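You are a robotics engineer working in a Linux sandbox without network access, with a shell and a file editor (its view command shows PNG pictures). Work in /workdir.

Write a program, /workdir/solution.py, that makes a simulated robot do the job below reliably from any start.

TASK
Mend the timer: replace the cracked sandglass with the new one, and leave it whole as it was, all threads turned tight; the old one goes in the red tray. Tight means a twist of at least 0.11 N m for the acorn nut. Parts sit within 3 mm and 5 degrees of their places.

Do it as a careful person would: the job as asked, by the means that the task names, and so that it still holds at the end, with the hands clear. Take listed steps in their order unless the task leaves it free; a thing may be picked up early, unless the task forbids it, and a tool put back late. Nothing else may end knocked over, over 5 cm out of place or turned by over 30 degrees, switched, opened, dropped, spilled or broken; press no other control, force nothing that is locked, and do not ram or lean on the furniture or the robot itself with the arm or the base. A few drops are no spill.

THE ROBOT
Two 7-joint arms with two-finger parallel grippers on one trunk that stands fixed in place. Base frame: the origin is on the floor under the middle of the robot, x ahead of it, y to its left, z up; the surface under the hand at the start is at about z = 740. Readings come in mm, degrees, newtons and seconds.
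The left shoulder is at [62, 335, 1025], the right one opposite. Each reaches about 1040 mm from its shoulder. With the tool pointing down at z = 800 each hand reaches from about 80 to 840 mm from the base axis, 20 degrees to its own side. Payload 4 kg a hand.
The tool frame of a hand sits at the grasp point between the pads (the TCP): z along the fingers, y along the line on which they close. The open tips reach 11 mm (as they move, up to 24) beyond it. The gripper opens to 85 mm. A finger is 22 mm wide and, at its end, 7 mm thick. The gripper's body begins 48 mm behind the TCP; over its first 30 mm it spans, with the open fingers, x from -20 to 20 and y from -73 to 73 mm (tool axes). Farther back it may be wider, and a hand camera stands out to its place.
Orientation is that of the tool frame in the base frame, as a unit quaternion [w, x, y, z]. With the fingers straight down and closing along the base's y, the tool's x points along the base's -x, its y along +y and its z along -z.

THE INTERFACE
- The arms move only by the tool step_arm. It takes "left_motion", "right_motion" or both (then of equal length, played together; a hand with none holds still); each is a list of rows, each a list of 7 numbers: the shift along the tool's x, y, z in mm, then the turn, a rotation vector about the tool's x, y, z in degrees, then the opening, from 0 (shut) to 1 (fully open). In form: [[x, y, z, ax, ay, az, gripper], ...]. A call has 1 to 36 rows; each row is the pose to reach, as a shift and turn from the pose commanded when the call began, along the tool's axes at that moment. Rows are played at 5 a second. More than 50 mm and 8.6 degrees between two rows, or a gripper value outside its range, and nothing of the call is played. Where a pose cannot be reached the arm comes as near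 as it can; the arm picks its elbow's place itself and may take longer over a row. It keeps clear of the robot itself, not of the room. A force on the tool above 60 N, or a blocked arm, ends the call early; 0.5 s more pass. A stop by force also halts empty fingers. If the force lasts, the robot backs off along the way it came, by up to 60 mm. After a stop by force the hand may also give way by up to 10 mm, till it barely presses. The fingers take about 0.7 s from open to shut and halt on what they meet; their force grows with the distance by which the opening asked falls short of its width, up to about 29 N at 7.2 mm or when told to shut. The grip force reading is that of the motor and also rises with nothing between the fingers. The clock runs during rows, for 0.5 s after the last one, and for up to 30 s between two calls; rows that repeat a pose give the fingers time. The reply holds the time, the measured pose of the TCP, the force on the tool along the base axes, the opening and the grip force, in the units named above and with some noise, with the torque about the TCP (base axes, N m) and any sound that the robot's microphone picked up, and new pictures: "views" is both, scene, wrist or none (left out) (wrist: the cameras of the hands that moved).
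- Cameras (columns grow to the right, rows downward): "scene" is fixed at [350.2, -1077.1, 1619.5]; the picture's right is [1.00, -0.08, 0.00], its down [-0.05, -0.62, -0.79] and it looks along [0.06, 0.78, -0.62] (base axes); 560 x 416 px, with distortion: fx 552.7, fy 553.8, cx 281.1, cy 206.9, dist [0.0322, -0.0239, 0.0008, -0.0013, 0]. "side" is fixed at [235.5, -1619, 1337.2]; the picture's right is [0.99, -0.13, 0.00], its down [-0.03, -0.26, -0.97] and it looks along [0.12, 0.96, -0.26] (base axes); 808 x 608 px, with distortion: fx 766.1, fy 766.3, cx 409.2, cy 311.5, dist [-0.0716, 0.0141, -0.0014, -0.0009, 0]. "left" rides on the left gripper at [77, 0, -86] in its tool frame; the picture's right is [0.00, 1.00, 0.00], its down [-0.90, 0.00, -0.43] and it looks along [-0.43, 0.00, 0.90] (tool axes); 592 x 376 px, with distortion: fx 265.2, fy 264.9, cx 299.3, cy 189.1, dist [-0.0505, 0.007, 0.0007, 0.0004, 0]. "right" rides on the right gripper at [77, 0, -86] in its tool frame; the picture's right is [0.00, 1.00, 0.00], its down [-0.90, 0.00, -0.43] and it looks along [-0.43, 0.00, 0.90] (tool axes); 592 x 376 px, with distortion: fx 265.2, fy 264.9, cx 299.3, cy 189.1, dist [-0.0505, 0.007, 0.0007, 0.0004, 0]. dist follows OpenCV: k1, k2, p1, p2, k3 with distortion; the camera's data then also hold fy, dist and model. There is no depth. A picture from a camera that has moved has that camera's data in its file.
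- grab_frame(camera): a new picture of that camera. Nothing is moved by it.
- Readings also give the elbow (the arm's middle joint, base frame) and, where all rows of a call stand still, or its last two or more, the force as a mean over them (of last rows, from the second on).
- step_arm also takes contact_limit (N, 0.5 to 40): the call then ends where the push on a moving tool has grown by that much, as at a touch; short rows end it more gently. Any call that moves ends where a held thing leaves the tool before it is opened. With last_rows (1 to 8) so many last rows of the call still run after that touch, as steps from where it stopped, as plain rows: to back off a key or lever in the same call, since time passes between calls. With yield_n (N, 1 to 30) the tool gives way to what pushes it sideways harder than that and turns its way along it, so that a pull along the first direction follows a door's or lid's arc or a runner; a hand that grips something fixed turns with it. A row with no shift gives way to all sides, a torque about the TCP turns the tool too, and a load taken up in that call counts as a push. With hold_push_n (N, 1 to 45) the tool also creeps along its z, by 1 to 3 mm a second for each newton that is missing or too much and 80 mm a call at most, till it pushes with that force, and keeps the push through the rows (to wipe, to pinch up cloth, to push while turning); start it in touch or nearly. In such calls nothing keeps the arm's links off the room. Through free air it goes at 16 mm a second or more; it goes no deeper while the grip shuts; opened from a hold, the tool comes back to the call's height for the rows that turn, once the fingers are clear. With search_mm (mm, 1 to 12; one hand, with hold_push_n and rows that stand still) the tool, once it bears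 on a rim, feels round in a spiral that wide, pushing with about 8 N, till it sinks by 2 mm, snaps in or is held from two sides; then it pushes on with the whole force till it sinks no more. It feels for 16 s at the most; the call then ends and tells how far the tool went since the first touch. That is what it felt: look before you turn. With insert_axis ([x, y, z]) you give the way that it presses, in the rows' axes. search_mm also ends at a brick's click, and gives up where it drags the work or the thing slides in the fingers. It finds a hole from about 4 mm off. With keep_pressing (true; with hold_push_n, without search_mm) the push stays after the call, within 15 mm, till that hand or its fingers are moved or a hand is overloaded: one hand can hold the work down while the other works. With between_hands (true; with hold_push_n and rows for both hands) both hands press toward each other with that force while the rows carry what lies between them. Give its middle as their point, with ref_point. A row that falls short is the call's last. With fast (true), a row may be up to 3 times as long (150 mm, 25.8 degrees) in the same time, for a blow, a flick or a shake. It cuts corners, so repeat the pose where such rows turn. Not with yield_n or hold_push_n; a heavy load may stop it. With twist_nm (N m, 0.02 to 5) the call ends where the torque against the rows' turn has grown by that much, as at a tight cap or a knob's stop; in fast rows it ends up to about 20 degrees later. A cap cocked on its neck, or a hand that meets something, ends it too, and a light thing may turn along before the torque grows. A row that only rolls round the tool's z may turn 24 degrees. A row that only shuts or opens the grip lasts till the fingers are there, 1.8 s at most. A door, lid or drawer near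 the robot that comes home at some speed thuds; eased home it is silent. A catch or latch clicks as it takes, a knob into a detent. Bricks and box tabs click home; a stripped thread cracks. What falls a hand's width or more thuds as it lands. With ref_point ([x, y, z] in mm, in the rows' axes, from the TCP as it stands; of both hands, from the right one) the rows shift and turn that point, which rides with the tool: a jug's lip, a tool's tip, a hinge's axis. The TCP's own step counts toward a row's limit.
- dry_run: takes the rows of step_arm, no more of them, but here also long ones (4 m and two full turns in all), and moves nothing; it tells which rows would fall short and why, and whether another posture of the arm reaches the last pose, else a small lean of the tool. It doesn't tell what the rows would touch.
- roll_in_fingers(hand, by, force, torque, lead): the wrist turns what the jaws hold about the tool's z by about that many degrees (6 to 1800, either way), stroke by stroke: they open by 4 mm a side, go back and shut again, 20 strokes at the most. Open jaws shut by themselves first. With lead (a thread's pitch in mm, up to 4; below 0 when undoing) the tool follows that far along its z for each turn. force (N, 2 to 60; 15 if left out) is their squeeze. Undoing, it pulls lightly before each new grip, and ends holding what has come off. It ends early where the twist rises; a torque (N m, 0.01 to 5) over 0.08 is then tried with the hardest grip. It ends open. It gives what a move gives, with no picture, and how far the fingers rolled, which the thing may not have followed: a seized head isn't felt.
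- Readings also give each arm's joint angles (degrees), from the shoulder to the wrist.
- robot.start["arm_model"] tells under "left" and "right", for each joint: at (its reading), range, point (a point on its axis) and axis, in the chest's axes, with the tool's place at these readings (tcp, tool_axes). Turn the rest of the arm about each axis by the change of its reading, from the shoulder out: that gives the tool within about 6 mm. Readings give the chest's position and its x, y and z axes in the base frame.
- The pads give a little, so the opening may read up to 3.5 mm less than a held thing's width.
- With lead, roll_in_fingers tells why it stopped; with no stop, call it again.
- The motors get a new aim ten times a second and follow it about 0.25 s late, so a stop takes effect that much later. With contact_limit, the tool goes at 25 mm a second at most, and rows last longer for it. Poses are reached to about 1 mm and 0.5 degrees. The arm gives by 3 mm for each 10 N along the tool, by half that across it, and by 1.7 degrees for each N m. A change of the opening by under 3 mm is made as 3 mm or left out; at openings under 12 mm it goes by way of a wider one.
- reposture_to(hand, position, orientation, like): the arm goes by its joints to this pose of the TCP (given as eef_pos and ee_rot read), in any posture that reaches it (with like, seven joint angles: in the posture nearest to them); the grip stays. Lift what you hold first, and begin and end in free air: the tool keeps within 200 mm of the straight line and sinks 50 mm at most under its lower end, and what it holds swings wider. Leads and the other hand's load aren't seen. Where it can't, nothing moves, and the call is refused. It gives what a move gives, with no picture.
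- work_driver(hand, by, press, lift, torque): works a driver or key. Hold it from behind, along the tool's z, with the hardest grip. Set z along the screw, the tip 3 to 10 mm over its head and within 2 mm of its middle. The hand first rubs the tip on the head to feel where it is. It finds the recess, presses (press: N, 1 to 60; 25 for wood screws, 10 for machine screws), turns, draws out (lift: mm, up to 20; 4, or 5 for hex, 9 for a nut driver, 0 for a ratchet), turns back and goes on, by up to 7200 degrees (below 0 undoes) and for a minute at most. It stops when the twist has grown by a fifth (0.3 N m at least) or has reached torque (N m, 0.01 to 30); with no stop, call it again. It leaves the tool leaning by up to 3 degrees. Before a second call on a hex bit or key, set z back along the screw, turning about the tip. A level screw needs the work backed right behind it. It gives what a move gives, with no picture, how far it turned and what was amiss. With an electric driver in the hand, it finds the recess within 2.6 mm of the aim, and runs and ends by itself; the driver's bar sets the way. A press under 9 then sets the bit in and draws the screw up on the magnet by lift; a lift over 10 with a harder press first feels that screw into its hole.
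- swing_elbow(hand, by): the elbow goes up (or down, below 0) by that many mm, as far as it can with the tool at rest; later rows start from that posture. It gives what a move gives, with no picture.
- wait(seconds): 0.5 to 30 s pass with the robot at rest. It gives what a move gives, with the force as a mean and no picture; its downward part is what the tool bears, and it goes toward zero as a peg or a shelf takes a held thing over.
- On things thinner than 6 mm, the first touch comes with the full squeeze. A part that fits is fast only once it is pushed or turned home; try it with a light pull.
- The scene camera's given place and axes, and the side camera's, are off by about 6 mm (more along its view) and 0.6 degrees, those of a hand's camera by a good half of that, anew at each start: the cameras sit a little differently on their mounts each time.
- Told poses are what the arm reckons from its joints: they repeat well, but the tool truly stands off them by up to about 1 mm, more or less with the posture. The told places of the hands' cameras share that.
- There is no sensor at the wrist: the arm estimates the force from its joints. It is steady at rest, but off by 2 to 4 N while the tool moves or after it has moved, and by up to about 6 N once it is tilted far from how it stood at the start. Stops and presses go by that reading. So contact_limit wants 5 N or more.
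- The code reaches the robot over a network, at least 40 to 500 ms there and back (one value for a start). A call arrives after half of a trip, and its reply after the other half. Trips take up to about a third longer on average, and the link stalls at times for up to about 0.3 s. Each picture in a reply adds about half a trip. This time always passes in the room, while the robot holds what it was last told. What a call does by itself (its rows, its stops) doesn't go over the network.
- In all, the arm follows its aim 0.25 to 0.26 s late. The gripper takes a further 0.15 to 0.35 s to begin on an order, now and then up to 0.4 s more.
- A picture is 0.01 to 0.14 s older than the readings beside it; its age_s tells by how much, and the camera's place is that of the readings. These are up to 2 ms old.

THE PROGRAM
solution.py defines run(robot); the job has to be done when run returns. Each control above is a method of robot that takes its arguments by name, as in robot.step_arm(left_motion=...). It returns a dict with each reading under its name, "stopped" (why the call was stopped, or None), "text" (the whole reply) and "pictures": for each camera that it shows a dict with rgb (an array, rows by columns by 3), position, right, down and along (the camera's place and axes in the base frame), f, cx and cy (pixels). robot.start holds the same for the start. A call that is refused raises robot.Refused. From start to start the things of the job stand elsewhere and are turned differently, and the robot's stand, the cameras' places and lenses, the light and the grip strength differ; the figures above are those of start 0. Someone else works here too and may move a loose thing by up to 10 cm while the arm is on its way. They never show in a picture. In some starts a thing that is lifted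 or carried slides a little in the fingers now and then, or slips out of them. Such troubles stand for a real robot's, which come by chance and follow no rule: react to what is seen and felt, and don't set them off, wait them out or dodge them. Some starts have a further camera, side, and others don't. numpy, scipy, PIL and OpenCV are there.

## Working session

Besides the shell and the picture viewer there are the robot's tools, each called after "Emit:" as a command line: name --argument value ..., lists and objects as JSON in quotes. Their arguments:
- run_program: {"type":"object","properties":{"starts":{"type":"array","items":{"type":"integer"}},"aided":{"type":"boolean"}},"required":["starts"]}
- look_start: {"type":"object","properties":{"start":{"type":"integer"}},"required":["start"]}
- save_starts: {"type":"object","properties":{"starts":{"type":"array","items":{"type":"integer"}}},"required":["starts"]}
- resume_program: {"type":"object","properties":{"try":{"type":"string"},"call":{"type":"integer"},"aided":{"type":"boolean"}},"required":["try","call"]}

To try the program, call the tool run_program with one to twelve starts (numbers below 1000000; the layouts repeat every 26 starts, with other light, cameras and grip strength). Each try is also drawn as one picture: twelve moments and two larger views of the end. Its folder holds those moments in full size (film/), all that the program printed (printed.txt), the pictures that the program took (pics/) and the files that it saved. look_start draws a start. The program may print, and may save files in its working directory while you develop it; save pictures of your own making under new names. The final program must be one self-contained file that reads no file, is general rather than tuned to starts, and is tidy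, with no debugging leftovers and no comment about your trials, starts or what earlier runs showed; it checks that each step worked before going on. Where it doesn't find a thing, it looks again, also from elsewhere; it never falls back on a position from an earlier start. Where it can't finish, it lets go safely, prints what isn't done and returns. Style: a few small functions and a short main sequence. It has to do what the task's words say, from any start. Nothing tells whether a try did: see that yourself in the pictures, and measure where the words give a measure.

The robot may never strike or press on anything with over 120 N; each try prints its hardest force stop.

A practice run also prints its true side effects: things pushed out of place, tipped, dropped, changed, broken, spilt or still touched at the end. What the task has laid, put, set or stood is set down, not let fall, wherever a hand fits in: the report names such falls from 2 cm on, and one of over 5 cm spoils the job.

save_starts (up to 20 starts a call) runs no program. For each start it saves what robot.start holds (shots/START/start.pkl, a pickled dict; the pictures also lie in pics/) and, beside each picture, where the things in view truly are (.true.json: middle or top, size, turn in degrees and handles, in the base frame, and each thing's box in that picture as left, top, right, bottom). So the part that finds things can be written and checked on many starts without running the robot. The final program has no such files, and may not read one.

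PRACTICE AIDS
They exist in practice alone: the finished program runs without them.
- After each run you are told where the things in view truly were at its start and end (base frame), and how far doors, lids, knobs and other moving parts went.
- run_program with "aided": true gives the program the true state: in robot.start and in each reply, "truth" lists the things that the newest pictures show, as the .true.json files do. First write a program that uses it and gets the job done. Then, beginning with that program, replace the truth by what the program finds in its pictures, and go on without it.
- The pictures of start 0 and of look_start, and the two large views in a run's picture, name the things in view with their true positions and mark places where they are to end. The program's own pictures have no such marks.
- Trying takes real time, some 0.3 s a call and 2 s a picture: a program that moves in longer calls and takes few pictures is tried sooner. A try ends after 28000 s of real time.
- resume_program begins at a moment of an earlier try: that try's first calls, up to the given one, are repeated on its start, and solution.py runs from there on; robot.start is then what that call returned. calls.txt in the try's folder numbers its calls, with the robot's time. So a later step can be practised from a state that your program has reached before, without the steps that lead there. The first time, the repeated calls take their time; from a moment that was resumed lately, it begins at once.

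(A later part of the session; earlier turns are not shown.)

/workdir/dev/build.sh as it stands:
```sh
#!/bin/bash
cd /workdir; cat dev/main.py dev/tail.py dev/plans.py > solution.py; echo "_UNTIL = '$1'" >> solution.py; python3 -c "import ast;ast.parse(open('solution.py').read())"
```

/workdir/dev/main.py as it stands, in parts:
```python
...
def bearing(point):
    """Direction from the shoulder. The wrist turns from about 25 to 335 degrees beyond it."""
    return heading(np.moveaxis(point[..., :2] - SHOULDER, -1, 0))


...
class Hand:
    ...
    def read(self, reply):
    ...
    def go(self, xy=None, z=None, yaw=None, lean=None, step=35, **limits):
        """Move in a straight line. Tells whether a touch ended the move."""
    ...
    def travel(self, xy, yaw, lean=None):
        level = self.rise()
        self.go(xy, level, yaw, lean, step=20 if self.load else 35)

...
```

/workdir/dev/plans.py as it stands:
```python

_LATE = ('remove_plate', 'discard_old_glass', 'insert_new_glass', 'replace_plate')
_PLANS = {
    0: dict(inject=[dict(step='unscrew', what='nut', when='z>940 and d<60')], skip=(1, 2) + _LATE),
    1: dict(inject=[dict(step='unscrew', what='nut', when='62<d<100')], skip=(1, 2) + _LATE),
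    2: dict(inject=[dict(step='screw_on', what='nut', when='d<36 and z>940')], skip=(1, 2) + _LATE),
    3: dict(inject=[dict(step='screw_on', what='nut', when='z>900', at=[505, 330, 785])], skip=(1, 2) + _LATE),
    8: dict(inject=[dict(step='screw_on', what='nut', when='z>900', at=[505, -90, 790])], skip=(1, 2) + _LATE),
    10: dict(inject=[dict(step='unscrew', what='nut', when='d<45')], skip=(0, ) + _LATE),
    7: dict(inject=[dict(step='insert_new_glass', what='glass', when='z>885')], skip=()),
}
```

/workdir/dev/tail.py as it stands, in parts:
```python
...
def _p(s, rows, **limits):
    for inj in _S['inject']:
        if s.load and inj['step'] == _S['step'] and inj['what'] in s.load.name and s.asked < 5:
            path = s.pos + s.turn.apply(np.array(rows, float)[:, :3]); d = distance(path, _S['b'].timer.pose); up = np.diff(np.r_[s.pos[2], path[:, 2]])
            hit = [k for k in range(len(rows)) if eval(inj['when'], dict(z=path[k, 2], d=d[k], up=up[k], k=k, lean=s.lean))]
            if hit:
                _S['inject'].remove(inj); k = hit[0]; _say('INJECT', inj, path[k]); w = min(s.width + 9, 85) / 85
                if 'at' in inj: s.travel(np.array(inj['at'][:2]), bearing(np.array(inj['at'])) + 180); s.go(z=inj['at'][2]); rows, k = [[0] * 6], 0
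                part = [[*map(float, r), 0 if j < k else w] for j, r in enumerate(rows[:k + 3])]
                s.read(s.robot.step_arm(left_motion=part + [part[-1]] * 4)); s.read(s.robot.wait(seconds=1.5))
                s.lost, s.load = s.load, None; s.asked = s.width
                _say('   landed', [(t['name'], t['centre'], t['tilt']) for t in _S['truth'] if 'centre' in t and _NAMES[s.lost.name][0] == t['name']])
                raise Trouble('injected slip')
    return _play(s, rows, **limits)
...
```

View /tmp/m.png

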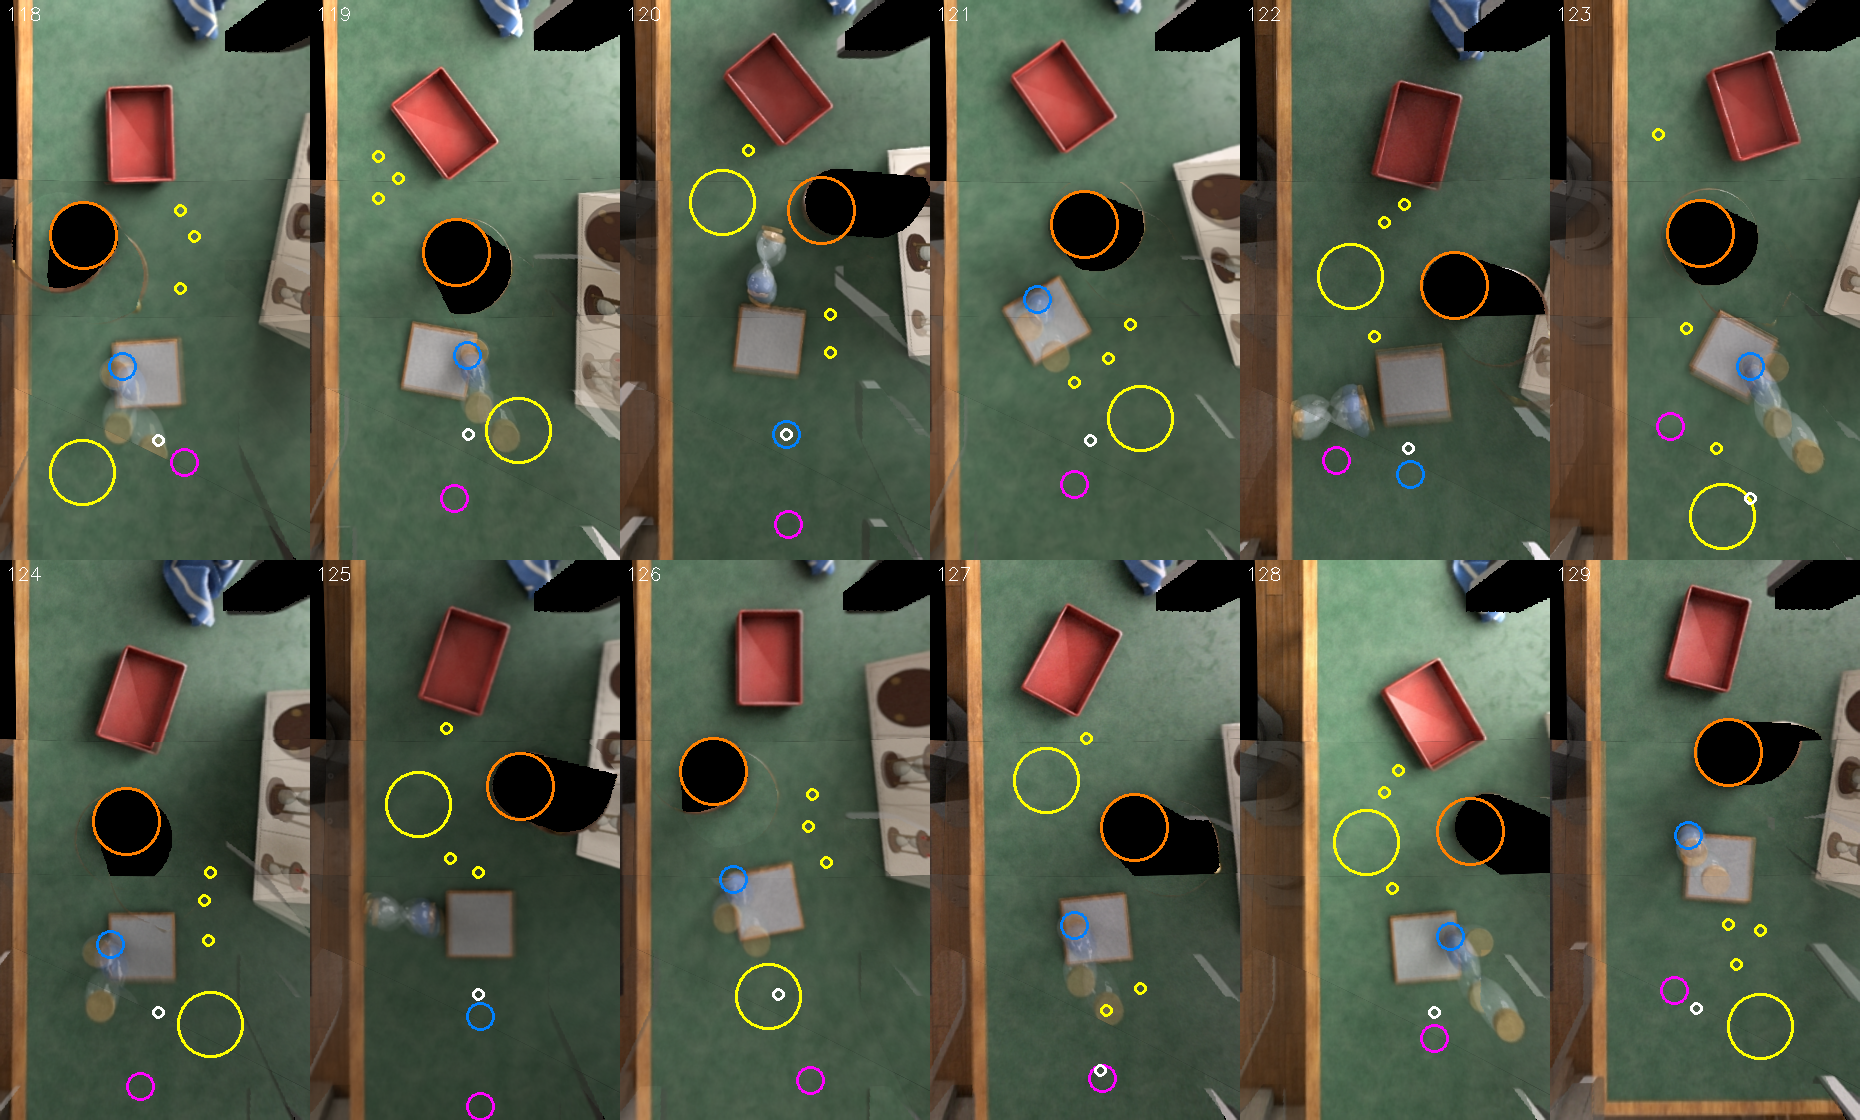

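Emit:
run_program --starts '[20,21,22]' --aided true

```text
start 20: the program ran to its end; ended at 61 s after 39 calls; force stops 0; side effects: none; picture: runs/023_start20/film.png
truly, at the start (base frame, mm): sand timer frame middle [453.0, 103.0, 823.0], turned -120.0 degrees; new sandglass middle [422.0, 347.0, 813.0], turned -165.0 degrees; timer top plate middle [453.0, 103.0, 904.0], turned -120.0 degrees; acorn nut middle [497.0, 77.0, 909.0], turned -120.0 degrees; acorn nut middle [453.0, 153.0, 909.0], turned -120.0 degrees; acorn nut middle [410.0, 78.0, 909.0], turned -120.0 degrees; cracked sandglass middle [453.0, 103.0, 823.0], turned -120.0 degrees; red tray top [472.0, -142.0, 744.0], turned -72.0 degrees; red tray middle [472.0, -142.0, 755.0], turned -72.0 degrees; glass board middle [484.0, 348.0, 744.0], turned -91.0 degrees
truly, at the end (base frame, mm): sand timer frame middle [453.0, 103.0, 823.0], turned -120.0 degrees; new sandglass middle [422.0, 347.0, 813.0], turned -165.0 degrees; timer top plate middle [453.0, 103.0, 904.0], turned -120.0 degrees; acorn nut middle [497.0, 77.0, 909.0], turned -120.0 degrees; acorn nut middle [453.0, 153.0, 909.0], turned -120.0 degrees; acorn nut middle [410.0, 78.0, 909.0], turned -120.0 degrees; cracked sandglass middle [453.0, 103.0, 823.0], turned -120.0 degrees; red tray top [472.0, -142.0, 744.0], turned -72.0 degrees; glass board middle [484.0, 348.0, 744.0], turned -91.0 degrees
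362 -60 off 1 lean -60 [  3.  36. -31. 101. -34.  82. 132.] [ 304.  323. 1368.] True every row is in reach
362 -35 off 0 lean -60 [-13.  33. -17. 101. -39.  86. 138.] [ 283.  387. 1377.] True every row is in reach
362 -10 off 1 lean -60 [-29.  32.  -3. 102. -43.  90. 144.] [ 251.  442. 1383.] True every row is in reach
362 15 off 1 lean -60 [-45.  32.   9. 102. -46.  95. 148.] [ 213.  492. 1381.] True every row is in reach
362 30 off 1 lean -60 [-55.  32.  17. 102. -48.  98. 150.] [ 184.  519. 1380.] True every row is in reach
362 45 off 1 lean -60 [-66.  33.  24. 102. -49. 100. 152.] [ 150.  543. 1377.] True every row is in reach

start 21: the program ran to its end; ended at 67 s after 39 calls; force stops 0; side effects: none; picture: runs/023_start21/film.png
truly, at the start (base frame, mm): sand timer frame middle [629.0, 29.0, 823.0], turned -104.0 degrees; new sandglass middle [383.0, 270.0, 765.0], turned -81.0 degrees; timer top plate middle [629.0, 29.0, 904.0], turned -104.0 degrees; acorn nut middle [678.0, 17.0, 909.0], turned -104.0 degrees; acorn nut middle [615.0, 77.0, 909.0], turned -104.0 degrees; acorn nut middle [594.0, -7.0, 909.0], turned -104.0 degrees; cracked sandglass middle [629.0, 29.0, 823.0], turned -104.0 degrees; red tray top [493.0, -212.0, 744.0], turned -72.0 degrees; red tray middle [493.0, -212.0, 755.0], turned -72.0 degrees; glass board middle [535.0, 300.0, 744.0], turned -90.0 degrees
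truly, at the end (base frame, mm): sand timer frame middle [629.0, 29.0, 823.0], turned -104.0 degrees; new sandglass middle [383.0, 270.0, 765.0], turned -81.0 degrees; timer top plate middle [629.0, 29.0, 904.0], turned -104.0 degrees; acorn nut middle [678.0, 17.0, 909.0], turned -104.0 degrees; acorn nut middle [615.0, 77.0, 909.0], turned -104.0 degrees; acorn nut middle [594.0, -7.0, 909.0], turned -104.0 degrees; cracked sandglass middle [629.0, 29.0, 823.0], turned -104.0 degrees; red tray top [493.0, -212.0, 744.0], turned -72.0 degrees
480 -60 off 1 lean -60 [  7.  51. -46.  79. -23.  80. 112.] [ 385.  297. 1291.] True every row is in reach
480 -35 off 0 lean -60 [-14.  48. -36.  79. -30.  82. 118.] [ 360.  409. 1309.] True every row is in reach
480 -10 off 0 lean -60 [-34.  46. -26.  80. -36.  85. 123.] [ 306.  501. 1320.] True every row is in reach
480 15 off 1 lean -60 [-53.  44. -16.  80. -42.  89. 127.] [ 229.  566. 1329.] True every row is in reach
480 30 off 0 lean -60 [-65.  43. -10.  80. -45.  91. 129.] [ 177.  591. 1334.] True every row is in reach
480 45 off 0 lean -60 [-76.  43.  -3.  80. -48.  94. 132.] [ 123.  608. 1335.] True every row is in reach

start 22: the program ran to its end; ended at 69 s after 39 calls; force stops 0; side effects: none; picture: runs/023_start22/film.png
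truly, at the start (base frame, mm): sand timer frame middle [386.0, 2.0, 823.0], turned -101.0 degrees; new sandglass middle [426.0, 220.0, 813.0], turned 70.0 degrees; timer top plate middle [386.0, 2.0, 904.0], turned -101.0 degrees; acorn nut middle [435.0, -7.0, 909.0], turned -101.0 degrees; acorn nut middle [370.0, 50.0, 909.0], turned -101.0 degrees; acorn nut middle [353.0, -35.0, 909.0], turned -101.0 degrees; cracked sandglass middle [386.0, 2.0, 823.0], turned -101.0 degrees; red tray top [486.0, -220.0, 744.0], turned -90.0 degrees; glass board middle [487.0, 260.0, 744.0], turned -101.0 degrees; red tray middle [486.0, -220.0, 755.0], turned -90.0 degrees
truly, at the end (base frame, mm): sand timer frame middle [386.0, 2.0, 823.0], turned -101.0 degrees; new sandglass middle [426.0, 220.0, 813.0], turned 70.0 degrees; timer top plate middle [386.0, 2.0, 904.0], turned -101.0 degrees; acorn nut middle [435.0, -7.0, 909.0], turned -101.0 degrees; acorn nut middle [370.0, 50.0, 909.0], turned -101.0 degrees; acorn nut middle [353.0, -35.0, 909.0], turned -101.0 degrees; cracked sandglass middle [386.0, 2.0, 823.0], turned -101.0 degrees; red tray top [486.0, -220.0, 744.0], turned -90.0 degrees
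598 -60 off 0 lean -60 [ 20.  65. -50.  48. -16.  89. 100.] [ 417.  206. 1209.] True every row is in reach
598 -35 off 1 lean -60 [ -3.  63. -44.  48. -20.  91. 102.] [ 433.  357. 1217.] True every row is in reach
598 -10 off 1 lean -60 [-27.  62. -39.  49. -25.  91. 105.] [ 386.  505. 1226.] True every row is in reach
598 15 off 1 lean -60 [-50.  61. -32.  48. -30.  93. 107.] [ 290.  614. 1233.] True every row is in reach
598 30 off 1 lean -60 [-64.  60. -29.  48. -32.  93. 108.] [ 214.  659. 1237.] True every row is in reach
598 45 off 0 lean -60 [-78.  60. -26.  48. -35.  95. 109.] [ 131.  686. 1238.] True every row is in reach
```

```bash
cd /workdir && python3 - <<'E'
s=open('dev/tail.py').read()
a="s.travel(np.array(inj['at'][:2]), bearing(np.array(inj['at'])) + 180); s.go(z=inj['at'][2]);"
b="s.travel(np.array(inj['at'][:2]), bearing(np.array(inj['at'])) + inj.get('wrist', 180)); s.go(lean=s.lean + inj.get('lean', 0)); s.go(z=inj['at'][2]);"
assert a in s; open('dev/tail.py','w').write(s.replace(a,b))
open('dev/plans.py','w').write('''
_LATE = ('remove_plate', 'discard_old_glass', 'insert_new_glass', 'replace_plate')
def _old(x, y, w): return dict(inject=[dict(step='discard_old_glass', what='glass', when='z>900', at=[x, y, 858], wrist=w, lean=35)])
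def _new(x, y, w): return dict(inject=[dict(step='insert_new_glass', what='glass', when='z>900', at=[x, y, 858], wrist=w, lean=-35)])
_PLANS = {
    19: _old(470, -90, 270), 25: _old(440, -100, 100), 16: _old(470, 100, 90), 21: _old(620, 250, 90), 14: _old(480, 170, 200), 23: _old(420, 200, 90),
    17: _new(450, -50, 150), 22: _new(420, 350, 120), 24: _new(520, 470, 250), 18: _new(480, 520, 170),
}
''')
E
bash dev/build.sh screw_on
```

```text
(no output)
```

Emit:
run_program --starts '[124,119,19,25,16,21,14,23,17,22,24,18]' --aided true

```text
start 124: the program ran to its end; ended at 621 s after 310 calls; force stops 0; side effects: none; picture: runs/024_start124/film.png
truly, at the start (base frame, mm): sand timer frame middle [453.0, 103.0, 823.0], turned -120.0 degrees; new sandglass middle [422.0, 347.0, 813.0], turned -165.0 degrees; timer top plate middle [453.0, 103.0, 904.0], turned -120.0 degrees; acorn nut middle [497.0, 77.0, 909.0], turned -120.0 degrees; acorn nut middle [453.0, 153.0, 909.0], turned -120.0 degrees; acorn nut middle [410.0, 78.0, 909.0], turned -120.0 degrees; cracked sandglass middle [453.0, 103.0, 823.0], turned -120.0 degrees; red tray top [472.0, -142.0, 744.0], turned -72.0 degrees; glass board middle [484.0, 348.0, 744.0], turned -91.0 degrees; red tray middle [472.0, -142.0, 755.0], turned -72.0 degrees
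truly, at the end (base frame, mm): sand timer frame middle [449.0, 94.0, 823.0], turned -122.0 degrees; new sandglass middle [449.0, 94.0, 823.0], turned -167.0 degrees; timer top plate middle [449.0, 94.0, 904.0], turned -122.0 degrees; acorn nut middle [620.0, 335.0, 751.0], turned -95.0 degrees; acorn nut middle [612.0, 255.0, 751.0], turned -117.0 degrees; acorn nut middle [620.0, 196.0, 751.0], turned -104.0 degrees; cracked sandglass middle [472.0, -141.0, 809.0], turned 161.0 degrees; red tray top [472.0, -142.0, 744.0], turned -72.0 degrees; red tray middle [472.0, -142.0, 755.0], turned -72.0 degrees; glass board middle [484.0, 348.0, 744.0], turned -91.0 degrees; sand timer leaflet middle [812.0, 53.0, 873.0], turned -87.0 degrees
replace_plate: the top plate has moved

start 119: the program ran to its end; ended at 705 s after 361 calls; force stops 0; side effects: none; picture: runs/024_start119/film.png
truly, at the start (base frame, mm): sand timer frame middle [492.0, 86.0, 823.0], turned -85.0 degrees; new sandglass middle [514.0, 292.0, 813.0], turned 141.0 degrees; timer top plate middle [492.0, 86.0, 904.0], turned -85.0 degrees; acorn nut middle [542.0, 91.0, 909.0], turned -85.0 degrees; acorn nut middle [463.0, 127.0, 909.0], turned -85.0 degrees; acorn nut middle [471.0, 41.0, 909.0], turned -85.0 degrees; cracked sandglass middle [492.0, 86.0, 823.0], turned -85.0 degrees; red tray top [461.0, -168.0, 744.0], turned -127.0 degrees; red tray middle [461.0, -168.0, 755.0], turned -127.0 degrees; glass board middle [454.0, 298.0, 744.0], turned -80.0 degrees
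truly, at the end (base frame, mm): sand timer frame middle [491.0, 84.0, 823.0], turned -84.0 degrees; new sandglass middle [492.0, 84.0, 823.0], turned -90.0 degrees; timer top plate middle [491.0, 84.0, 904.0], turned -84.0 degrees; acorn nut middle [337.0, -109.0, 751.0], turned -115.0 degrees; acorn nut middle [376.0, -65.0, 751.0], turned -111.0 degrees; acorn nut middle [337.0, -29.0, 751.0], turned -104.0 degrees; cracked sandglass middle [461.0, -168.0, 809.0], turned -82.0 degrees; red tray top [461.0, -168.0, 744.0], turned -127.0 degrees; glass board middle [454.0, 298.0, 744.0], turned -80.0 degrees; red tray middle [461.0, -168.0, 755.0], turned -127.0 degrees; sand timer leaflet middle [823.0, 179.0, 873.0], turned -89.0 degrees
insert_new_glass: the new sandglass slipped out of the fingers

start 19: the program ran to its end; ended at 685 s after 343 calls; force stops 0; side effects: none; picture: runs/024_start19/film.png
truly, at the start (base frame, mm): sand timer frame middle [501.0, 48.0, 823.0], turned -22.0 degrees; new sandglass middle [601.0, 313.0, 813.0], turned 2.0 degrees; timer top plate middle [501.0, 47.0, 904.0], turned -22.0 degrees; acorn nut middle [520.0, 94.0, 909.0], turned -22.0 degrees; acorn nut middle [451.0, 41.0, 909.0], turned -22.0 degrees; acorn nut middle [531.0, 8.0, 909.0], turned -22.0 degrees; cracked sandglass middle [501.0, 48.0, 823.0], turned -22.0 degrees; red tray top [592.0, -203.0, 744.0], turned -107.0 degrees; red tray middle [592.0, -203.0, 755.0], turned -107.0 degrees; glass board middle [564.0, 286.0, 744.0], turned -62.0 degrees
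truly, at the end (base frame, mm): sand timer frame middle [498.0, 50.0, 823.0], turned -21.0 degrees; new sandglass middle [499.0, 50.0, 823.0], turned -20.0 degrees; timer top plate middle [498.0, 50.0, 904.0], turned -22.0 degrees; acorn nut middle [468.0, 240.0, 751.0], turned -10.0 degrees; acorn nut middle [533.0, 480.0, 751.0], turned 33.0 degrees; acorn nut middle [419.0, -148.0, 751.0], turned -40.0 degrees; cracked sandglass middle [604.0, -197.0, 809.0], turned -151.0 degrees; red tray top [592.0, -203.0, 744.0], turned -107.0 degrees; glass board middle [564.0, 286.0, 744.0], turned -62.0 degrees; red tray middle [592.0, -203.0, 755.0], turned -107.0 degrees; sand timer leaflet middle [896.0, 29.0, 873.0], turned -72.0 degrees
discard_old_glass: injected slip

start 25: the program ran to its end; ended at 851 s after 357 calls; force stops 0; side effects: none; picture: runs/024_start25/film.png
truly, at the start (base frame, mm): sand timer frame middle [558.0, -32.0, 823.0], turned -156.0 degrees; new sandglass middle [475.0, 132.0, 813.0], turned 70.0 degrees; timer top plate middle [558.0, -32.0, 904.0], turned -156.0 degrees; acorn nut middle [578.0, -77.0, 909.0], turned -156.0 degrees; acorn nut middle [587.0, 9.0, 909.0], turned -156.0 degrees; acorn nut middle [508.0, -27.0, 909.0], turned -156.0 degrees; cracked sandglass middle [558.0, -32.0, 823.0], turned -156.0 degrees; red tray top [512.0, -250.0, 744.0], turned -76.0 degrees; glass board middle [534.0, 199.0, 744.0], turned -86.0 degrees; red tray middle [512.0, -250.0, 755.0], turned -76.0 degrees
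truly, at the end (base frame, mm): sand timer frame middle [557.0, -27.0, 823.0], turned -158.0 degrees; new sandglass middle [558.0, -27.0, 823.0], turned 32.0 degrees; timer top plate middle [557.0, -26.0, 904.0], turned -158.0 degrees; acorn nut middle [556.0, 312.0, 751.0], turned -122.0 degrees; acorn nut middle [620.0, 329.0, 751.0], turned -127.0 degrees; acorn nut middle [552.0, 372.0, 751.0], turned -110.0 degrees; cracked sandglass middle [511.0, -246.0, 809.0], turned 25.0 degrees; red tray top [512.0, -250.0, 744.0], turned -76.0 degrees; red tray middle [512.0, -250.0, 755.0], turned -76.0 degrees; glass board middle [534.0, 199.0, 744.0], turned -86.0 degrees; sand timer leaflet middle [850.0, 30.0, 873.0], turned -81.0 degrees
discard_old_glass: injected slip

start 16: the program ran to its end; ended at 773 s after 382 calls; force stops 0; side effects: none; picture: runs/024_start16/film.png
truly, at the start (base frame, mm): sand timer frame middle [633.0, -16.0, 823.0], turned -84.0 degrees; new sandglass middle [489.0, 102.0, 765.0], turned 13.0 degrees; timer top plate middle [633.0, -16.0, 904.0], turned -84.0 degrees; acorn nut middle [683.0, -10.0, 909.0], turned -84.0 degrees; acorn nut middle [604.0, 25.0, 909.0], turned -84.0 degrees; acorn nut middle [613.0, -61.0, 909.0], turned -84.0 degrees; cracked sandglass middle [633.0, -16.0, 823.0], turned -84.0 degrees; red tray top [511.0, -237.0, 744.0], turned -129.0 degrees; red tray middle [511.0, -237.0, 755.0], turned -129.0 degrees; glass board middle [500.0, 260.0, 744.0], turned -83.0 degrees; duster middle [647.0, -496.0, 763.0], its own corners [[703.0, -487.0, 741.0], [651.0, -584.0, 747.0], [606.0, -582.0, 741.0], [663.0, -388.0, 749.0]], 19% lying open
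truly, at the end (base frame, mm): sand timer frame middle [607.0, 0.0, 823.0], turned -85.0 degrees; new sandglass middle [607.0, -1.0, 823.0], turned -158.0 degrees; timer top plate middle [606.0, 0.0, 904.0], turned -85.0 degrees; acorn nut middle [616.0, 324.0, 751.0], turned -57.0 degrees; acorn nut middle [621.0, 200.0, 751.0], turned -68.0 degrees; acorn nut middle [621.0, 272.0, 751.0], turned -59.0 degrees; cracked sandglass middle [514.0, -235.0, 809.0], turned 63.0 degrees; red tray top [511.0, -237.0, 744.0], turned -129.0 degrees; sand timer leaflet middle [853.0, 79.0, 873.0], turned -95.0 degrees; red tray middle [511.0, -237.0, 755.0], turned -129.0 degrees; glass board middle [500.0, 260.0, 744.0], turned -83.0 degrees
discard_old_glass: injected slip

start 21: the program ran to its end; ended at 1003 s after 453 calls; force stops 0; side effects: none; picture: runs/024_start21/film.png
truly, at the start (base frame, mm): sand timer frame middle [629.0, 29.0, 823.0], turned -104.0 degrees; new sandglass middle [383.0, 270.0, 765.0], turned -81.0 degrees; timer top plate middle [629.0, 29.0, 904.0], turned -104.0 degrees; acorn nut middle [678.0, 17.0, 909.0], turned -104.0 degrees; acorn nut middle [615.0, 77.0, 909.0], turned -104.0 degrees; acorn nut middle [594.0, -7.0, 909.0], turned -104.0 degrees; cracked sandglass middle [629.0, 29.0, 823.0], turned -104.0 degrees; red tray top [493.0, -212.0, 744.0], turned -72.0 degrees; red tray middle [493.0, -212.0, 755.0], turned -72.0 degrees; glass board middle [535.0, 300.0, 744.0], turned -90.0 degrees
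truly, at the end (base frame, mm): sand timer frame middle [628.0, 29.0, 823.0], turned -102.0 degrees; new sandglass middle [628.0, 30.0, 823.0], turned -107.0 degrees; timer top plate middle [627.0, 29.0, 904.0], turned -101.0 degrees; acorn nut middle [473.0, -79.0, 751.0], turned -118.0 degrees; acorn nut middle [536.0, 200.0, 750.0], turned -106.0 degrees; acorn nut middle [494.0, 168.0, 751.0], turned -91.0 degrees; cracked sandglass middle [494.0, -210.0, 809.0], turned 168.0 degrees; red tray top [493.0, -212.0, 744.0], turned -72.0 degrees; sand timer leaflet middle [849.0, -35.0, 873.0], turned -83.0 degrees; red tray middle [493.0, -212.0, 755.0], turned -72.0 degrees; glass board middle [535.0, 300.0, 744.0], turned -90.0 degrees
stand_new_glass: the new sandglass is not where it was
unscrew: the acorn nut slipped out of the fingers
discard_old_glass: injected slip

start 14: the program ran to its end; ended at 746 s after 374 calls; force stops 0; side effects: none; picture: runs/024_start14/film.png
truly, at the start (base frame, mm): sand timer frame middle [368.0, 51.0, 823.0], turned -54.0 degrees; new sandglass middle [446.0, 313.0, 813.0], turned -179.0 degrees; timer top plate middle [367.0, 51.0, 904.0], turned -54.0 degrees; acorn nut middle [408.0, 80.0, 909.0], turned -54.0 degrees; acorn nut middle [322.0, 71.0, 909.0], turned -54.0 degrees; acorn nut middle [373.0, 1.0, 909.0], turned -54.0 degrees; cracked sandglass middle [368.0, 51.0, 823.0], turned -54.0 degrees; red tray top [464.0, -152.0, 744.0], turned -92.0 degrees; red tray middle [464.0, -152.0, 755.0], turned -92.0 degrees; glass board middle [491.0, 318.0, 744.0], turned -94.0 degrees
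truly, at the end (base frame, mm): sand timer frame middle [369.0, 41.0, 823.0], turned -47.0 degrees; new sandglass middle [369.0, 42.0, 823.0], turned 132.0 degrees; timer top plate middle [368.0, 40.0, 904.0], turned -47.0 degrees; acorn nut middle [589.0, 129.0, 751.0], turned -77.0 degrees; acorn nut middle [592.0, 55.0, 751.0], turned -41.0 degrees; acorn nut middle [519.0, 174.0, 751.0], turned -35.0 degrees; cracked sandglass middle [462.0, -151.0, 809.0], turned 172.0 degrees; red tray top [464.0, -152.0, 744.0], turned -92.0 degrees; red tray middle [464.0, -152.0, 755.0], turned -92.0 degrees; glass board middle [491.0, 318.0, 744.0], turned -94.0 degrees
discard_old_glass: injected slip
replace_plate: the top plate has moved

start 23: the program ran to its end; ended at 719 s after 324 calls; force stops 0; side effects: none; picture: runs/024_start23/film.png
truly, at the start (base frame, mm): sand timer frame middle [607.0, 118.0, 823.0], turned -67.0 degrees; new sandglass middle [485.0, 312.0, 813.0], turned -23.0 degrees; timer top plate middle [607.0, 118.0, 904.0], turned -67.0 degrees; acorn nut middle [653.0, 138.0, 909.0], turned -67.0 degrees; acorn nut middle [567.0, 148.0, 909.0], turned -67.0 degrees; acorn nut middle [601.0, 68.0, 909.0], turned -67.0 degrees; cracked sandglass middle [607.0, 118.0, 823.0], turned -67.0 degrees; red tray top [476.0, -211.0, 744.0], turned -61.0 degrees
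truly, at the end (base frame, mm): sand timer frame middle [603.0, 112.0, 823.0], turned -60.0 degrees; new sandglass middle [485.0, 314.0, 813.0], turned -31.0 degrees; timer top plate middle [432.0, 16.0, 760.0], turned -130.0 degrees; acorn nut middle [518.0, -57.0, 751.0], turned -93.0 degrees; acorn nut middle [621.0, 440.0, 751.0], turned -37.0 degrees; acorn nut middle [549.0, 480.0, 751.0], turned -26.0 degrees; cracked sandglass middle [389.0, 186.0, 765.0], turned -24.0 degrees; red tray top [476.0, -211.0, 744.0], turned -61.0 degrees; glass board middle [525.0, 316.0, 744.0], turned -95.0 degrees
discard_old_glass: injected slip
discard_old_glass: something is in the way to the old sandglass
discard_old_glass: something is in the way to the old sandglass
discard_old_glass: something is in the way to the old sandglass
discard_old_glass: something is in the way to the old sandglass
discard_old_glass: something is in the way to the old sandglass
discard_old_glass: something is in the way to the old sandglass
discard_old_glass: something is in the way to the old sandglass
discard_old_glass: something is in the way to the old sandglass
discard_old_glass: something is in the way to the old sandglass
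Not done: discard old glass, insert new glass, replace plate, screw on, return timer

start 17: the program ran to its end; ended at 759 s after 377 calls; force stops 0; side effects: none; picture: runs/024_start17/film.png
truly, at the start (base frame, mm): sand timer frame middle [509.0, 29.0, 823.0], turned -81.0 degrees; new sandglass middle [415.0, 178.0, 813.0], turned -59.0 degrees; timer top plate middle [509.0, 29.0, 904.0], turned -81.0 degrees; acorn nut middle [559.0, 37.0, 909.0], turned -81.0 degrees; acorn nut middle [477.0, 68.0, 909.0], turned -81.0 degrees; acorn nut middle [492.0, -18.0, 909.0], turned -81.0 degrees; cracked sandglass middle [509.0, 29.0, 823.0], turned -81.0 degrees; red tray top [461.0, -221.0, 744.0], turned -125.0 degrees; red tray middle [461.0, -221.0, 755.0], turned -125.0 degrees; glass board middle [432.0, 219.0, 744.0], turned -119.0 degrees
truly, at the end (base frame, mm): sand timer frame middle [508.0, 30.0, 823.0], turned -80.0 degrees; new sandglass middle [509.0, 29.0, 823.0], turned -117.0 degrees; timer top plate middle [507.0, 29.0, 904.0], turned -80.0 degrees; acorn nut middle [492.0, 340.0, 751.0], turned -52.0 degrees; acorn nut middle [604.0, 228.0, 751.0], turned -60.0 degrees; acorn nut middle [560.0, 296.0, 751.0], turned -47.0 degrees; cracked sandglass middle [460.0, -220.0, 809.0], turned -84.0 degrees; red tray top [461.0, -222.0, 744.0], turned -125.0 degrees; glass board middle [432.0, 219.0, 744.0], turned -119.0 degrees; red tray middle [461.0, -222.0, 755.0], turned -125.0 degrees; sand timer leaflet middle [838.0, 84.0, 873.0], turned -106.0 degrees
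insert_new_glass: injected slip
replace_plate: the top plate is not where it was

start 22: the program ran to its end; ended at 915 s after 390 calls; force stops 0; side effects: none; picture: runs/024_start22/film.png
truly, at the start (base frame, mm): sand timer frame middle [386.0, 2.0, 823.0], turned -101.0 degrees; new sandglass middle [426.0, 220.0, 813.0], turned 70.0 degrees; timer top plate middle [386.0, 2.0, 904.0], turned -101.0 degrees; acorn nut middle [435.0, -7.0, 909.0], turned -101.0 degrees; acorn nut middle [370.0, 50.0, 909.0], turned -101.0 degrees; acorn nut middle [353.0, -35.0, 909.0], turned -101.0 degrees; cracked sandglass middle [386.0, 2.0, 823.0], turned -101.0 degrees; red tray top [486.0, -220.0, 744.0], turned -90.0 degrees; glass board middle [487.0, 260.0, 744.0], turned -101.0 degrees; red tray middle [486.0, -220.0, 755.0], turned -90.0 degrees
truly, at the end (base frame, mm): sand timer frame middle [391.0, 2.0, 823.0], turned -98.0 degrees; new sandglass middle [351.0, 319.0, 765.0], turned -141.0 degrees; timer top plate middle [621.0, 392.0, 760.0], turned -84.0 degrees; acorn nut middle [552.0, 112.0, 751.0], turned -80.0 degrees; acorn nut middle [597.0, 71.0, 751.0], turned -85.0 degrees; acorn nut middle [597.0, 152.0, 751.0], turned -72.0 degrees; cracked sandglass middle [485.0, -219.0, 809.0], turned -81.0 degrees; red tray top [486.0, -220.0, 744.0], turned -90.0 degrees; glass board middle [488.0, 259.0, 744.0], turned -101.0 degrees; sand timer leaflet middle [802.0, -13.0, 873.0], turned -96.0 degrees
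insert_new_glass: injected slip
insert_new_glass: the fingers did not close on the part
insert_new_glass: the fingers did not close on the part
insert_new_glass: the fingers did not close on the part
insert_new_glass: the fingers did not close on the part
insert_new_glass: the fingers did not close on the part
insert_new_glass: the fingers did not close on the part
insert_new_glass: the fingers did not close on the part
insert_new_glass: the fingers did not close on the part
insert_new_glass: the fingers did not close on the part
Not done: insert new glass, replace plate, screw on, return timer

start 24: the program ran to its end; ended at 804 s after 349 calls; force stops 0; side effects: none; picture: runs/024_start24/film.png
truly, at the start (base frame, mm): sand timer frame middle [692.0, 113.0, 823.0], turned -118.0 degrees; new sandglass middle [619.0, 334.0, 813.0], turned -120.0 degrees; timer top plate middle [692.0, 113.0, 904.0], turned -118.0 degrees; acorn nut middle [736.0, 90.0, 909.0], turned -118.0 degrees; acorn nut middle [690.0, 163.0, 909.0], turned -118.0 degrees; acorn nut middle [650.0, 87.0, 909.0], turned -118.0 degrees; cracked sandglass middle [692.0, 113.0, 823.0], turned -118.0 degrees; red tray top [574.0, -109.0, 744.0], turned -120.0 degrees; red tray middle [574.0, -109.0, 755.0], turned -120.0 degrees; glass board middle [565.0, 352.0, 744.0], turned -95.0 degrees
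truly, at the end (base frame, mm): sand timer frame middle [660.0, 123.0, 823.0], turned -117.0 degrees; new sandglass middle [660.0, 122.0, 823.0], turned -74.0 degrees; timer top plate middle [659.0, 123.0, 904.0], turned -117.0 degrees; acorn nut middle [452.0, 59.0, 751.0], turned -136.0 degrees; acorn nut middle [512.0, 7.0, 751.0], turned -143.0 degrees; acorn nut middle [504.0, 236.0, 751.0], turned -114.0 degrees; cracked sandglass middle [572.0, -107.0, 809.0], turned 173.0 degrees; red tray top [574.0, -109.0, 744.0], turned -120.0 degrees; sand timer leaflet middle [945.0, 72.0, 873.0], turned -103.0 degrees; red tray middle [574.0, -109.0, 755.0], turned -120.0 degrees; glass board middle [562.0, 354.0, 744.0], turned -93.0 degrees
insert_new_glass: injected slip

start 18: the program ran to its end; ended at 952 s after 402 calls; force stops 0; side effects: none; picture: runs/024_start18/film.png
truly, at the start (base frame, mm): sand timer frame middle [627.0, 154.0, 823.0], turned -69.0 degrees; new sandglass middle [385.0, 380.0, 765.0], turned -103.0 degrees; timer top plate middle [627.0, 154.0, 904.0], turned -69.0 degrees; acorn nut middle [674.0, 171.0, 909.0], turned -69.0 degrees; acorn nut middle [589.0, 186.0, 909.0], turned -69.0 degrees; acorn nut middle [619.0, 105.0, 909.0], turned -69.0 degrees; cracked sandglass middle [627.0, 154.0, 823.0], turned -69.0 degrees; red tray top [538.0, -145.0, 744.0], turned -76.0 degrees
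truly, at the end (base frame, mm): sand timer frame middle [628.0, 150.0, 823.0], turned -69.0 degrees; new sandglass middle [629.0, 149.0, 823.0], turned 75.0 degrees; timer top plate middle [628.0, 150.0, 904.0], turned -69.0 degrees; acorn nut middle [455.0, 244.0, 751.0], turned -64.0 degrees; acorn nut middle [532.0, -13.0, 751.0], turned -94.0 degrees; acorn nut middle [472.0, 16.0, 751.0], turned -85.0 degrees; cracked sandglass middle [539.0, -144.0, 809.0], turned -74.0 degrees; red tray top [538.0, -145.0, 744.0], turned -76.0 degrees; sand timer leaflet middle [889.0, 174.0, 873.0], turned -76.0 degrees; glass board middle [539.0, 340.0, 744.0], turned -96.0 degrees; red tray middle [538.0, -145.0, 755.0], turned -76.0 degrees
insert_new_glass: injected slip
```

```bash
cd /workdir && cp dev/main.py solution.py; for s in 22 23; do echo "--- $s"; grep -A22 INJECT runs/024_start$s/log.txt | cut -c1-260; done; echo; for s in 124 119 19 25 16 21 14 17 24 18; do echo "--- $s"; grep -E "SHORT|landed|take (old|new).*True" runs/024_start$s/log.txt | cut -c1-200; done
```

```text
--- 22
540 INJECT {'step': 'insert_new_glass', 'what': 'glass', 'when': 'z>900', 'at': [420, 350, 858], 'wrist': 120, 'lean': -35} [426.  218.9 905.3]
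554    landed [('new sandglass', [351.0, 319.0, 765.0], 90)]
554 !! insert_new_glass: injected slip
566  find new sandglass 1 0 >0.55 1.9s False
566  #54 MISSING new sandglass m 0.07 err [ 97.9 -12.9  39.5] tilt 90
578  find new sandglass 3 0 >0.30 4.7s True [375.1 289.2 765.3  90.    0.  219.4] m 0.69 err [-0.6  0.4  0.3] tilt 90
587  #58 spot new sandglass [375.4 289.4 765.3 219.3] m 0.69 err [-0.3  0.6  0.3] tilt 90 hand [326.2 349.4 965.2] 185 0 j3 0.4
587  take new sandglass wrist 317 lean 30.0 lies True
598    SHORT None 818.2627373234216 None None at [326.5 350.2 846.7] 309 30 [-78.7, 30.2, -52.0, 145.0, -29.4, 12.6, -69.1]
598  #59 spot new sandglass [375.9 289.  765.  219.4] m 0.91 err [0.2 0.1 0. ] tilt 90 hand [326.5 350.2 846.7] 305 30 j3 -52.0
605    SHORT [326.4 349.3] 768.0029253688316 None None at [328.5 350.8 827.9] 309 30 [-87.2, 53.9, -76.5, 145.1, 74.1, 24.2, -176.3]
606 !! insert_new_glass: the fingers did not close on the part
624  #60 spot new sandglass [375.5 289.3 764.9 219.3] m 0.67 err [-0.2  0.5 -0.1] tilt 90 hand [326.9 349.9 964.4] 185 -0 j3 14.3
624  take new sandglass wrist 317 lean 30.0 lies True
635    SHORT None 817.9109652940306 None None at [326.7 350.4 845.9] 309 30 [-79.5, 31.2, -53.5, 144.8, -24.1, 12.1, -74.4]
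635  #61 spot new sandglass [376.1 288.9 764.7 219.3] m 0.92 err [ 0.4  0.1 -0.3] tilt 90 hand [326.7 350.4 845.9] 305 30 j3 -53.5
641    SHORT [326.6 349.2] 767.6862301580594 None None at [328.5 350.1 832.3] 309 30 [-88.0, 54.4, -78.6, 145.1, 73.5, 25.5, -176.3]
643 !! insert_new_glass: the fingers did not close on the part
661  #62 spot new sandglass [375.6 289.3 764.6 219.3] m 0.69 err [-0.1  0.5 -0.4] tilt 90 hand [326.6 349.2 964.7] 185 0 j3 13.9
661  take new sandglass wrist 317 lean 30.0 lies True
672    SHORT None 817.5959782187961 None None at [327.5 350.1 845.6] 309 30 [-81.8, 33.5, -57.1, 144.9, -11.9, 10.8, -86.9]
672  #63 spot new sandglass [376.2 288.8 764.6 219.3] m 0.90 err [ 0.5 -0.1 -0.4] tilt 90 hand [327.5 350.1 845.6] 305 30 j3 -57.1
678    SHORT [326.8 349.1] 767.5787370340373 None None at [328.5 349.9 832.1] 309 30 [-88.1, 54.5, -78.5, 145.0, 72.9, 25.5, -175.7]
--- 23
518 INJECT {'step': 'discard_old_glass', 'what': 'glass', 'when': 'z>900', 'at': [420, 200, 858], 'wrist': 90, 'lean': 35} [602.8 111.9 917.7]
532    landed [('cracked sandglass', [389.0, 186.0, 765.0], 90)]
532 !! discard_old_glass: injected slip
542  find old sandglass 1 0 >0.55 0.3s True [423.3 261.7 765.5  90.    0.  155.1] m 0.92 err [ 50.7 111.1   0.5] tilt 90
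542  #48 spot old sandglass [423.3 261.7 765.5 155.1] m 0.11 err [ 50.7 111.1   0.5] tilt 90 hand [438.  250.  965.9] 197 0 j3 9.1
545  #49 spot old sandglass [423.9 261.1 765.5 153.4] m 0.61 err [ 52.4 110.    0.5] tilt 90 hand [456.8 333.  964.6] 125 0 j3 0.8
545  take old sandglass wrist 254 lean 30.0 lies True
554    stop [459.2, 330.1, 896.9] [-0.4, 0.7, 3.1] stopped in row 3 (left hand): the force on the tool changed by as much as was asked; the commanded pose now li 
554 !! discard_old_glass: something is in the way to the old sandglass
565  #50 spot old sandglass [423.5 261.3 765.5 153.9] m 0.60 err [ 51.6 110.4   0.5] tilt 90 hand [458.2 330.2 963.7] 123 -0 j3 1.1
565  take old sandglass wrist 255 lean 30.0 lies True
574    stop [459.3, 331.6, 896.8] [-1.4, 0.9, 4.0] stopped in row 3 (left hand): the force on the tool changed by as much as was asked; the commanded pose now li 
574 !! discard_old_glass: something is in the way to the old sandglass
585  #51 spot old sandglass [423.9 261.4 765.5 153.4] m 0.60 err [ 52.4 110.3   0.5] tilt 90 hand [457.5 332.2 965.4] 124 -0 j3 2.0
585  take old sandglass wrist 254 lean 30.0 lies True
593    stop [460.3, 330.5, 896.8] [-2.0, 1.1, 2.4] stopped in row 3 (left hand): the force on the tool changed by as much as was asked; the commanded pose now li 
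593 !! discard_old_glass: something is in the way to the old sandglass
604  #52 spot old sandglass [423.4 261.4 765.5 153.9] m 0.61 err [ 51.6 110.4   0.5] tilt 90 hand [458.6 331.7 965. ] 123 -0 j3 2.0
604  take old sandglass wrist 255 lean 30.0 lies True
613    stop [458.8, 330.9, 896.6] [-0.8, 0.7, 3.8] stopped in row 3 (left hand): the force on the tool changed by as much as was asked; the commanded pose now li 
613 !! discard_old_glass: something is in the way to the old sandglass
624  #53 spot old sandglass [423.5 261.6 765.5 154.2] m 0.60 err [ 51.5 110.7   0.5] tilt 90 hand [458.5 331.9 965.4] 124 -0 j3 1.4
624  take old sandglass wrist 255 lean 30.0 lies True

--- 124
--- 119
540  take new sandglass wrist 289 lean 30.0 lies True
584  take new sandglass wrist 271 lean 30.0 lies True
--- 19
504    landed [('cracked sandglass', [495.0, -79.0, 765.0], 90)]
519  take old sandglass wrist 86 lean 30.0 lies True
--- 25
591    landed [('cracked sandglass', [441.0, -134.0, 765.0], 90)]
609  take old sandglass wrist 97 lean 0 lies True
659  take old sandglass wrist 275 lean 30.0 lies True
--- 16
46  take new sandglass wrist 127 lean 30.0 lies True
591    landed [('cracked sandglass', [359.0, 146.0, 765.0], 90)]
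604  take old sandglass wrist 78 lean 30.0 lies True
--- 21
59  take new sandglass wrist 197 lean 0 lies True
84  take new sandglass wrist 207 lean 0 lies True
126  take new sandglass wrist 275 lean 30.0 lies True
815    landed [('cracked sandglass', [610.0, 238.0, 765.0], 90)]
830  take old sandglass wrist 70 lean 30.0 lies True
--- 14
501    landed [('cracked sandglass', [524.0, 155.0, 765.0], 90)]
521  take old sandglass wrist 218 lean 15.0 lies True
563  take old sandglass wrist 273 lean 30.0 lies True
--- 17
532    SHORT None 858 None None at [455.8 -56.9 873.4] 105 -35 [37.4, 31.7, 7.1, 113.3, -77.6, 25.9, 113.0]
536    landed [('new sandglass', [419.0, -11.0, 765.0], 90)]
539    SHORT None 965.0 None None at [455.5 -49.2 949.8] 106 -35 [40.3, 24.4, 14.5, 107.1, -57.4, 38.6, 88.2]
564  take new sandglass wrist 327 lean 0 lies True
584    SHORT None 799.9 None None at [411.2  28.  790.4] 281 0 [48.6, 40.7, 13.7, 101.4, -15.7, 40.9, -127.3]
610  take new sandglass wrist 269 lean 30.0 lies True
--- 24
637    landed [('new sandglass', [522.0, 429.0, 769.0], 84)]
656  take new sandglass wrist 71 lean 30.0 lies True
--- 18
59  take new sandglass wrist 160 lean 0 lies True
106  take new sandglass wrist 274 lean 30.0 lies True
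723    landed [('new sandglass', [452.0, 519.0, 765.0], 90)]
761  take new sandglass wrist 166 lean 0 lies True
808  take new sandglass wrist 274 lean 30.0 lies True
```

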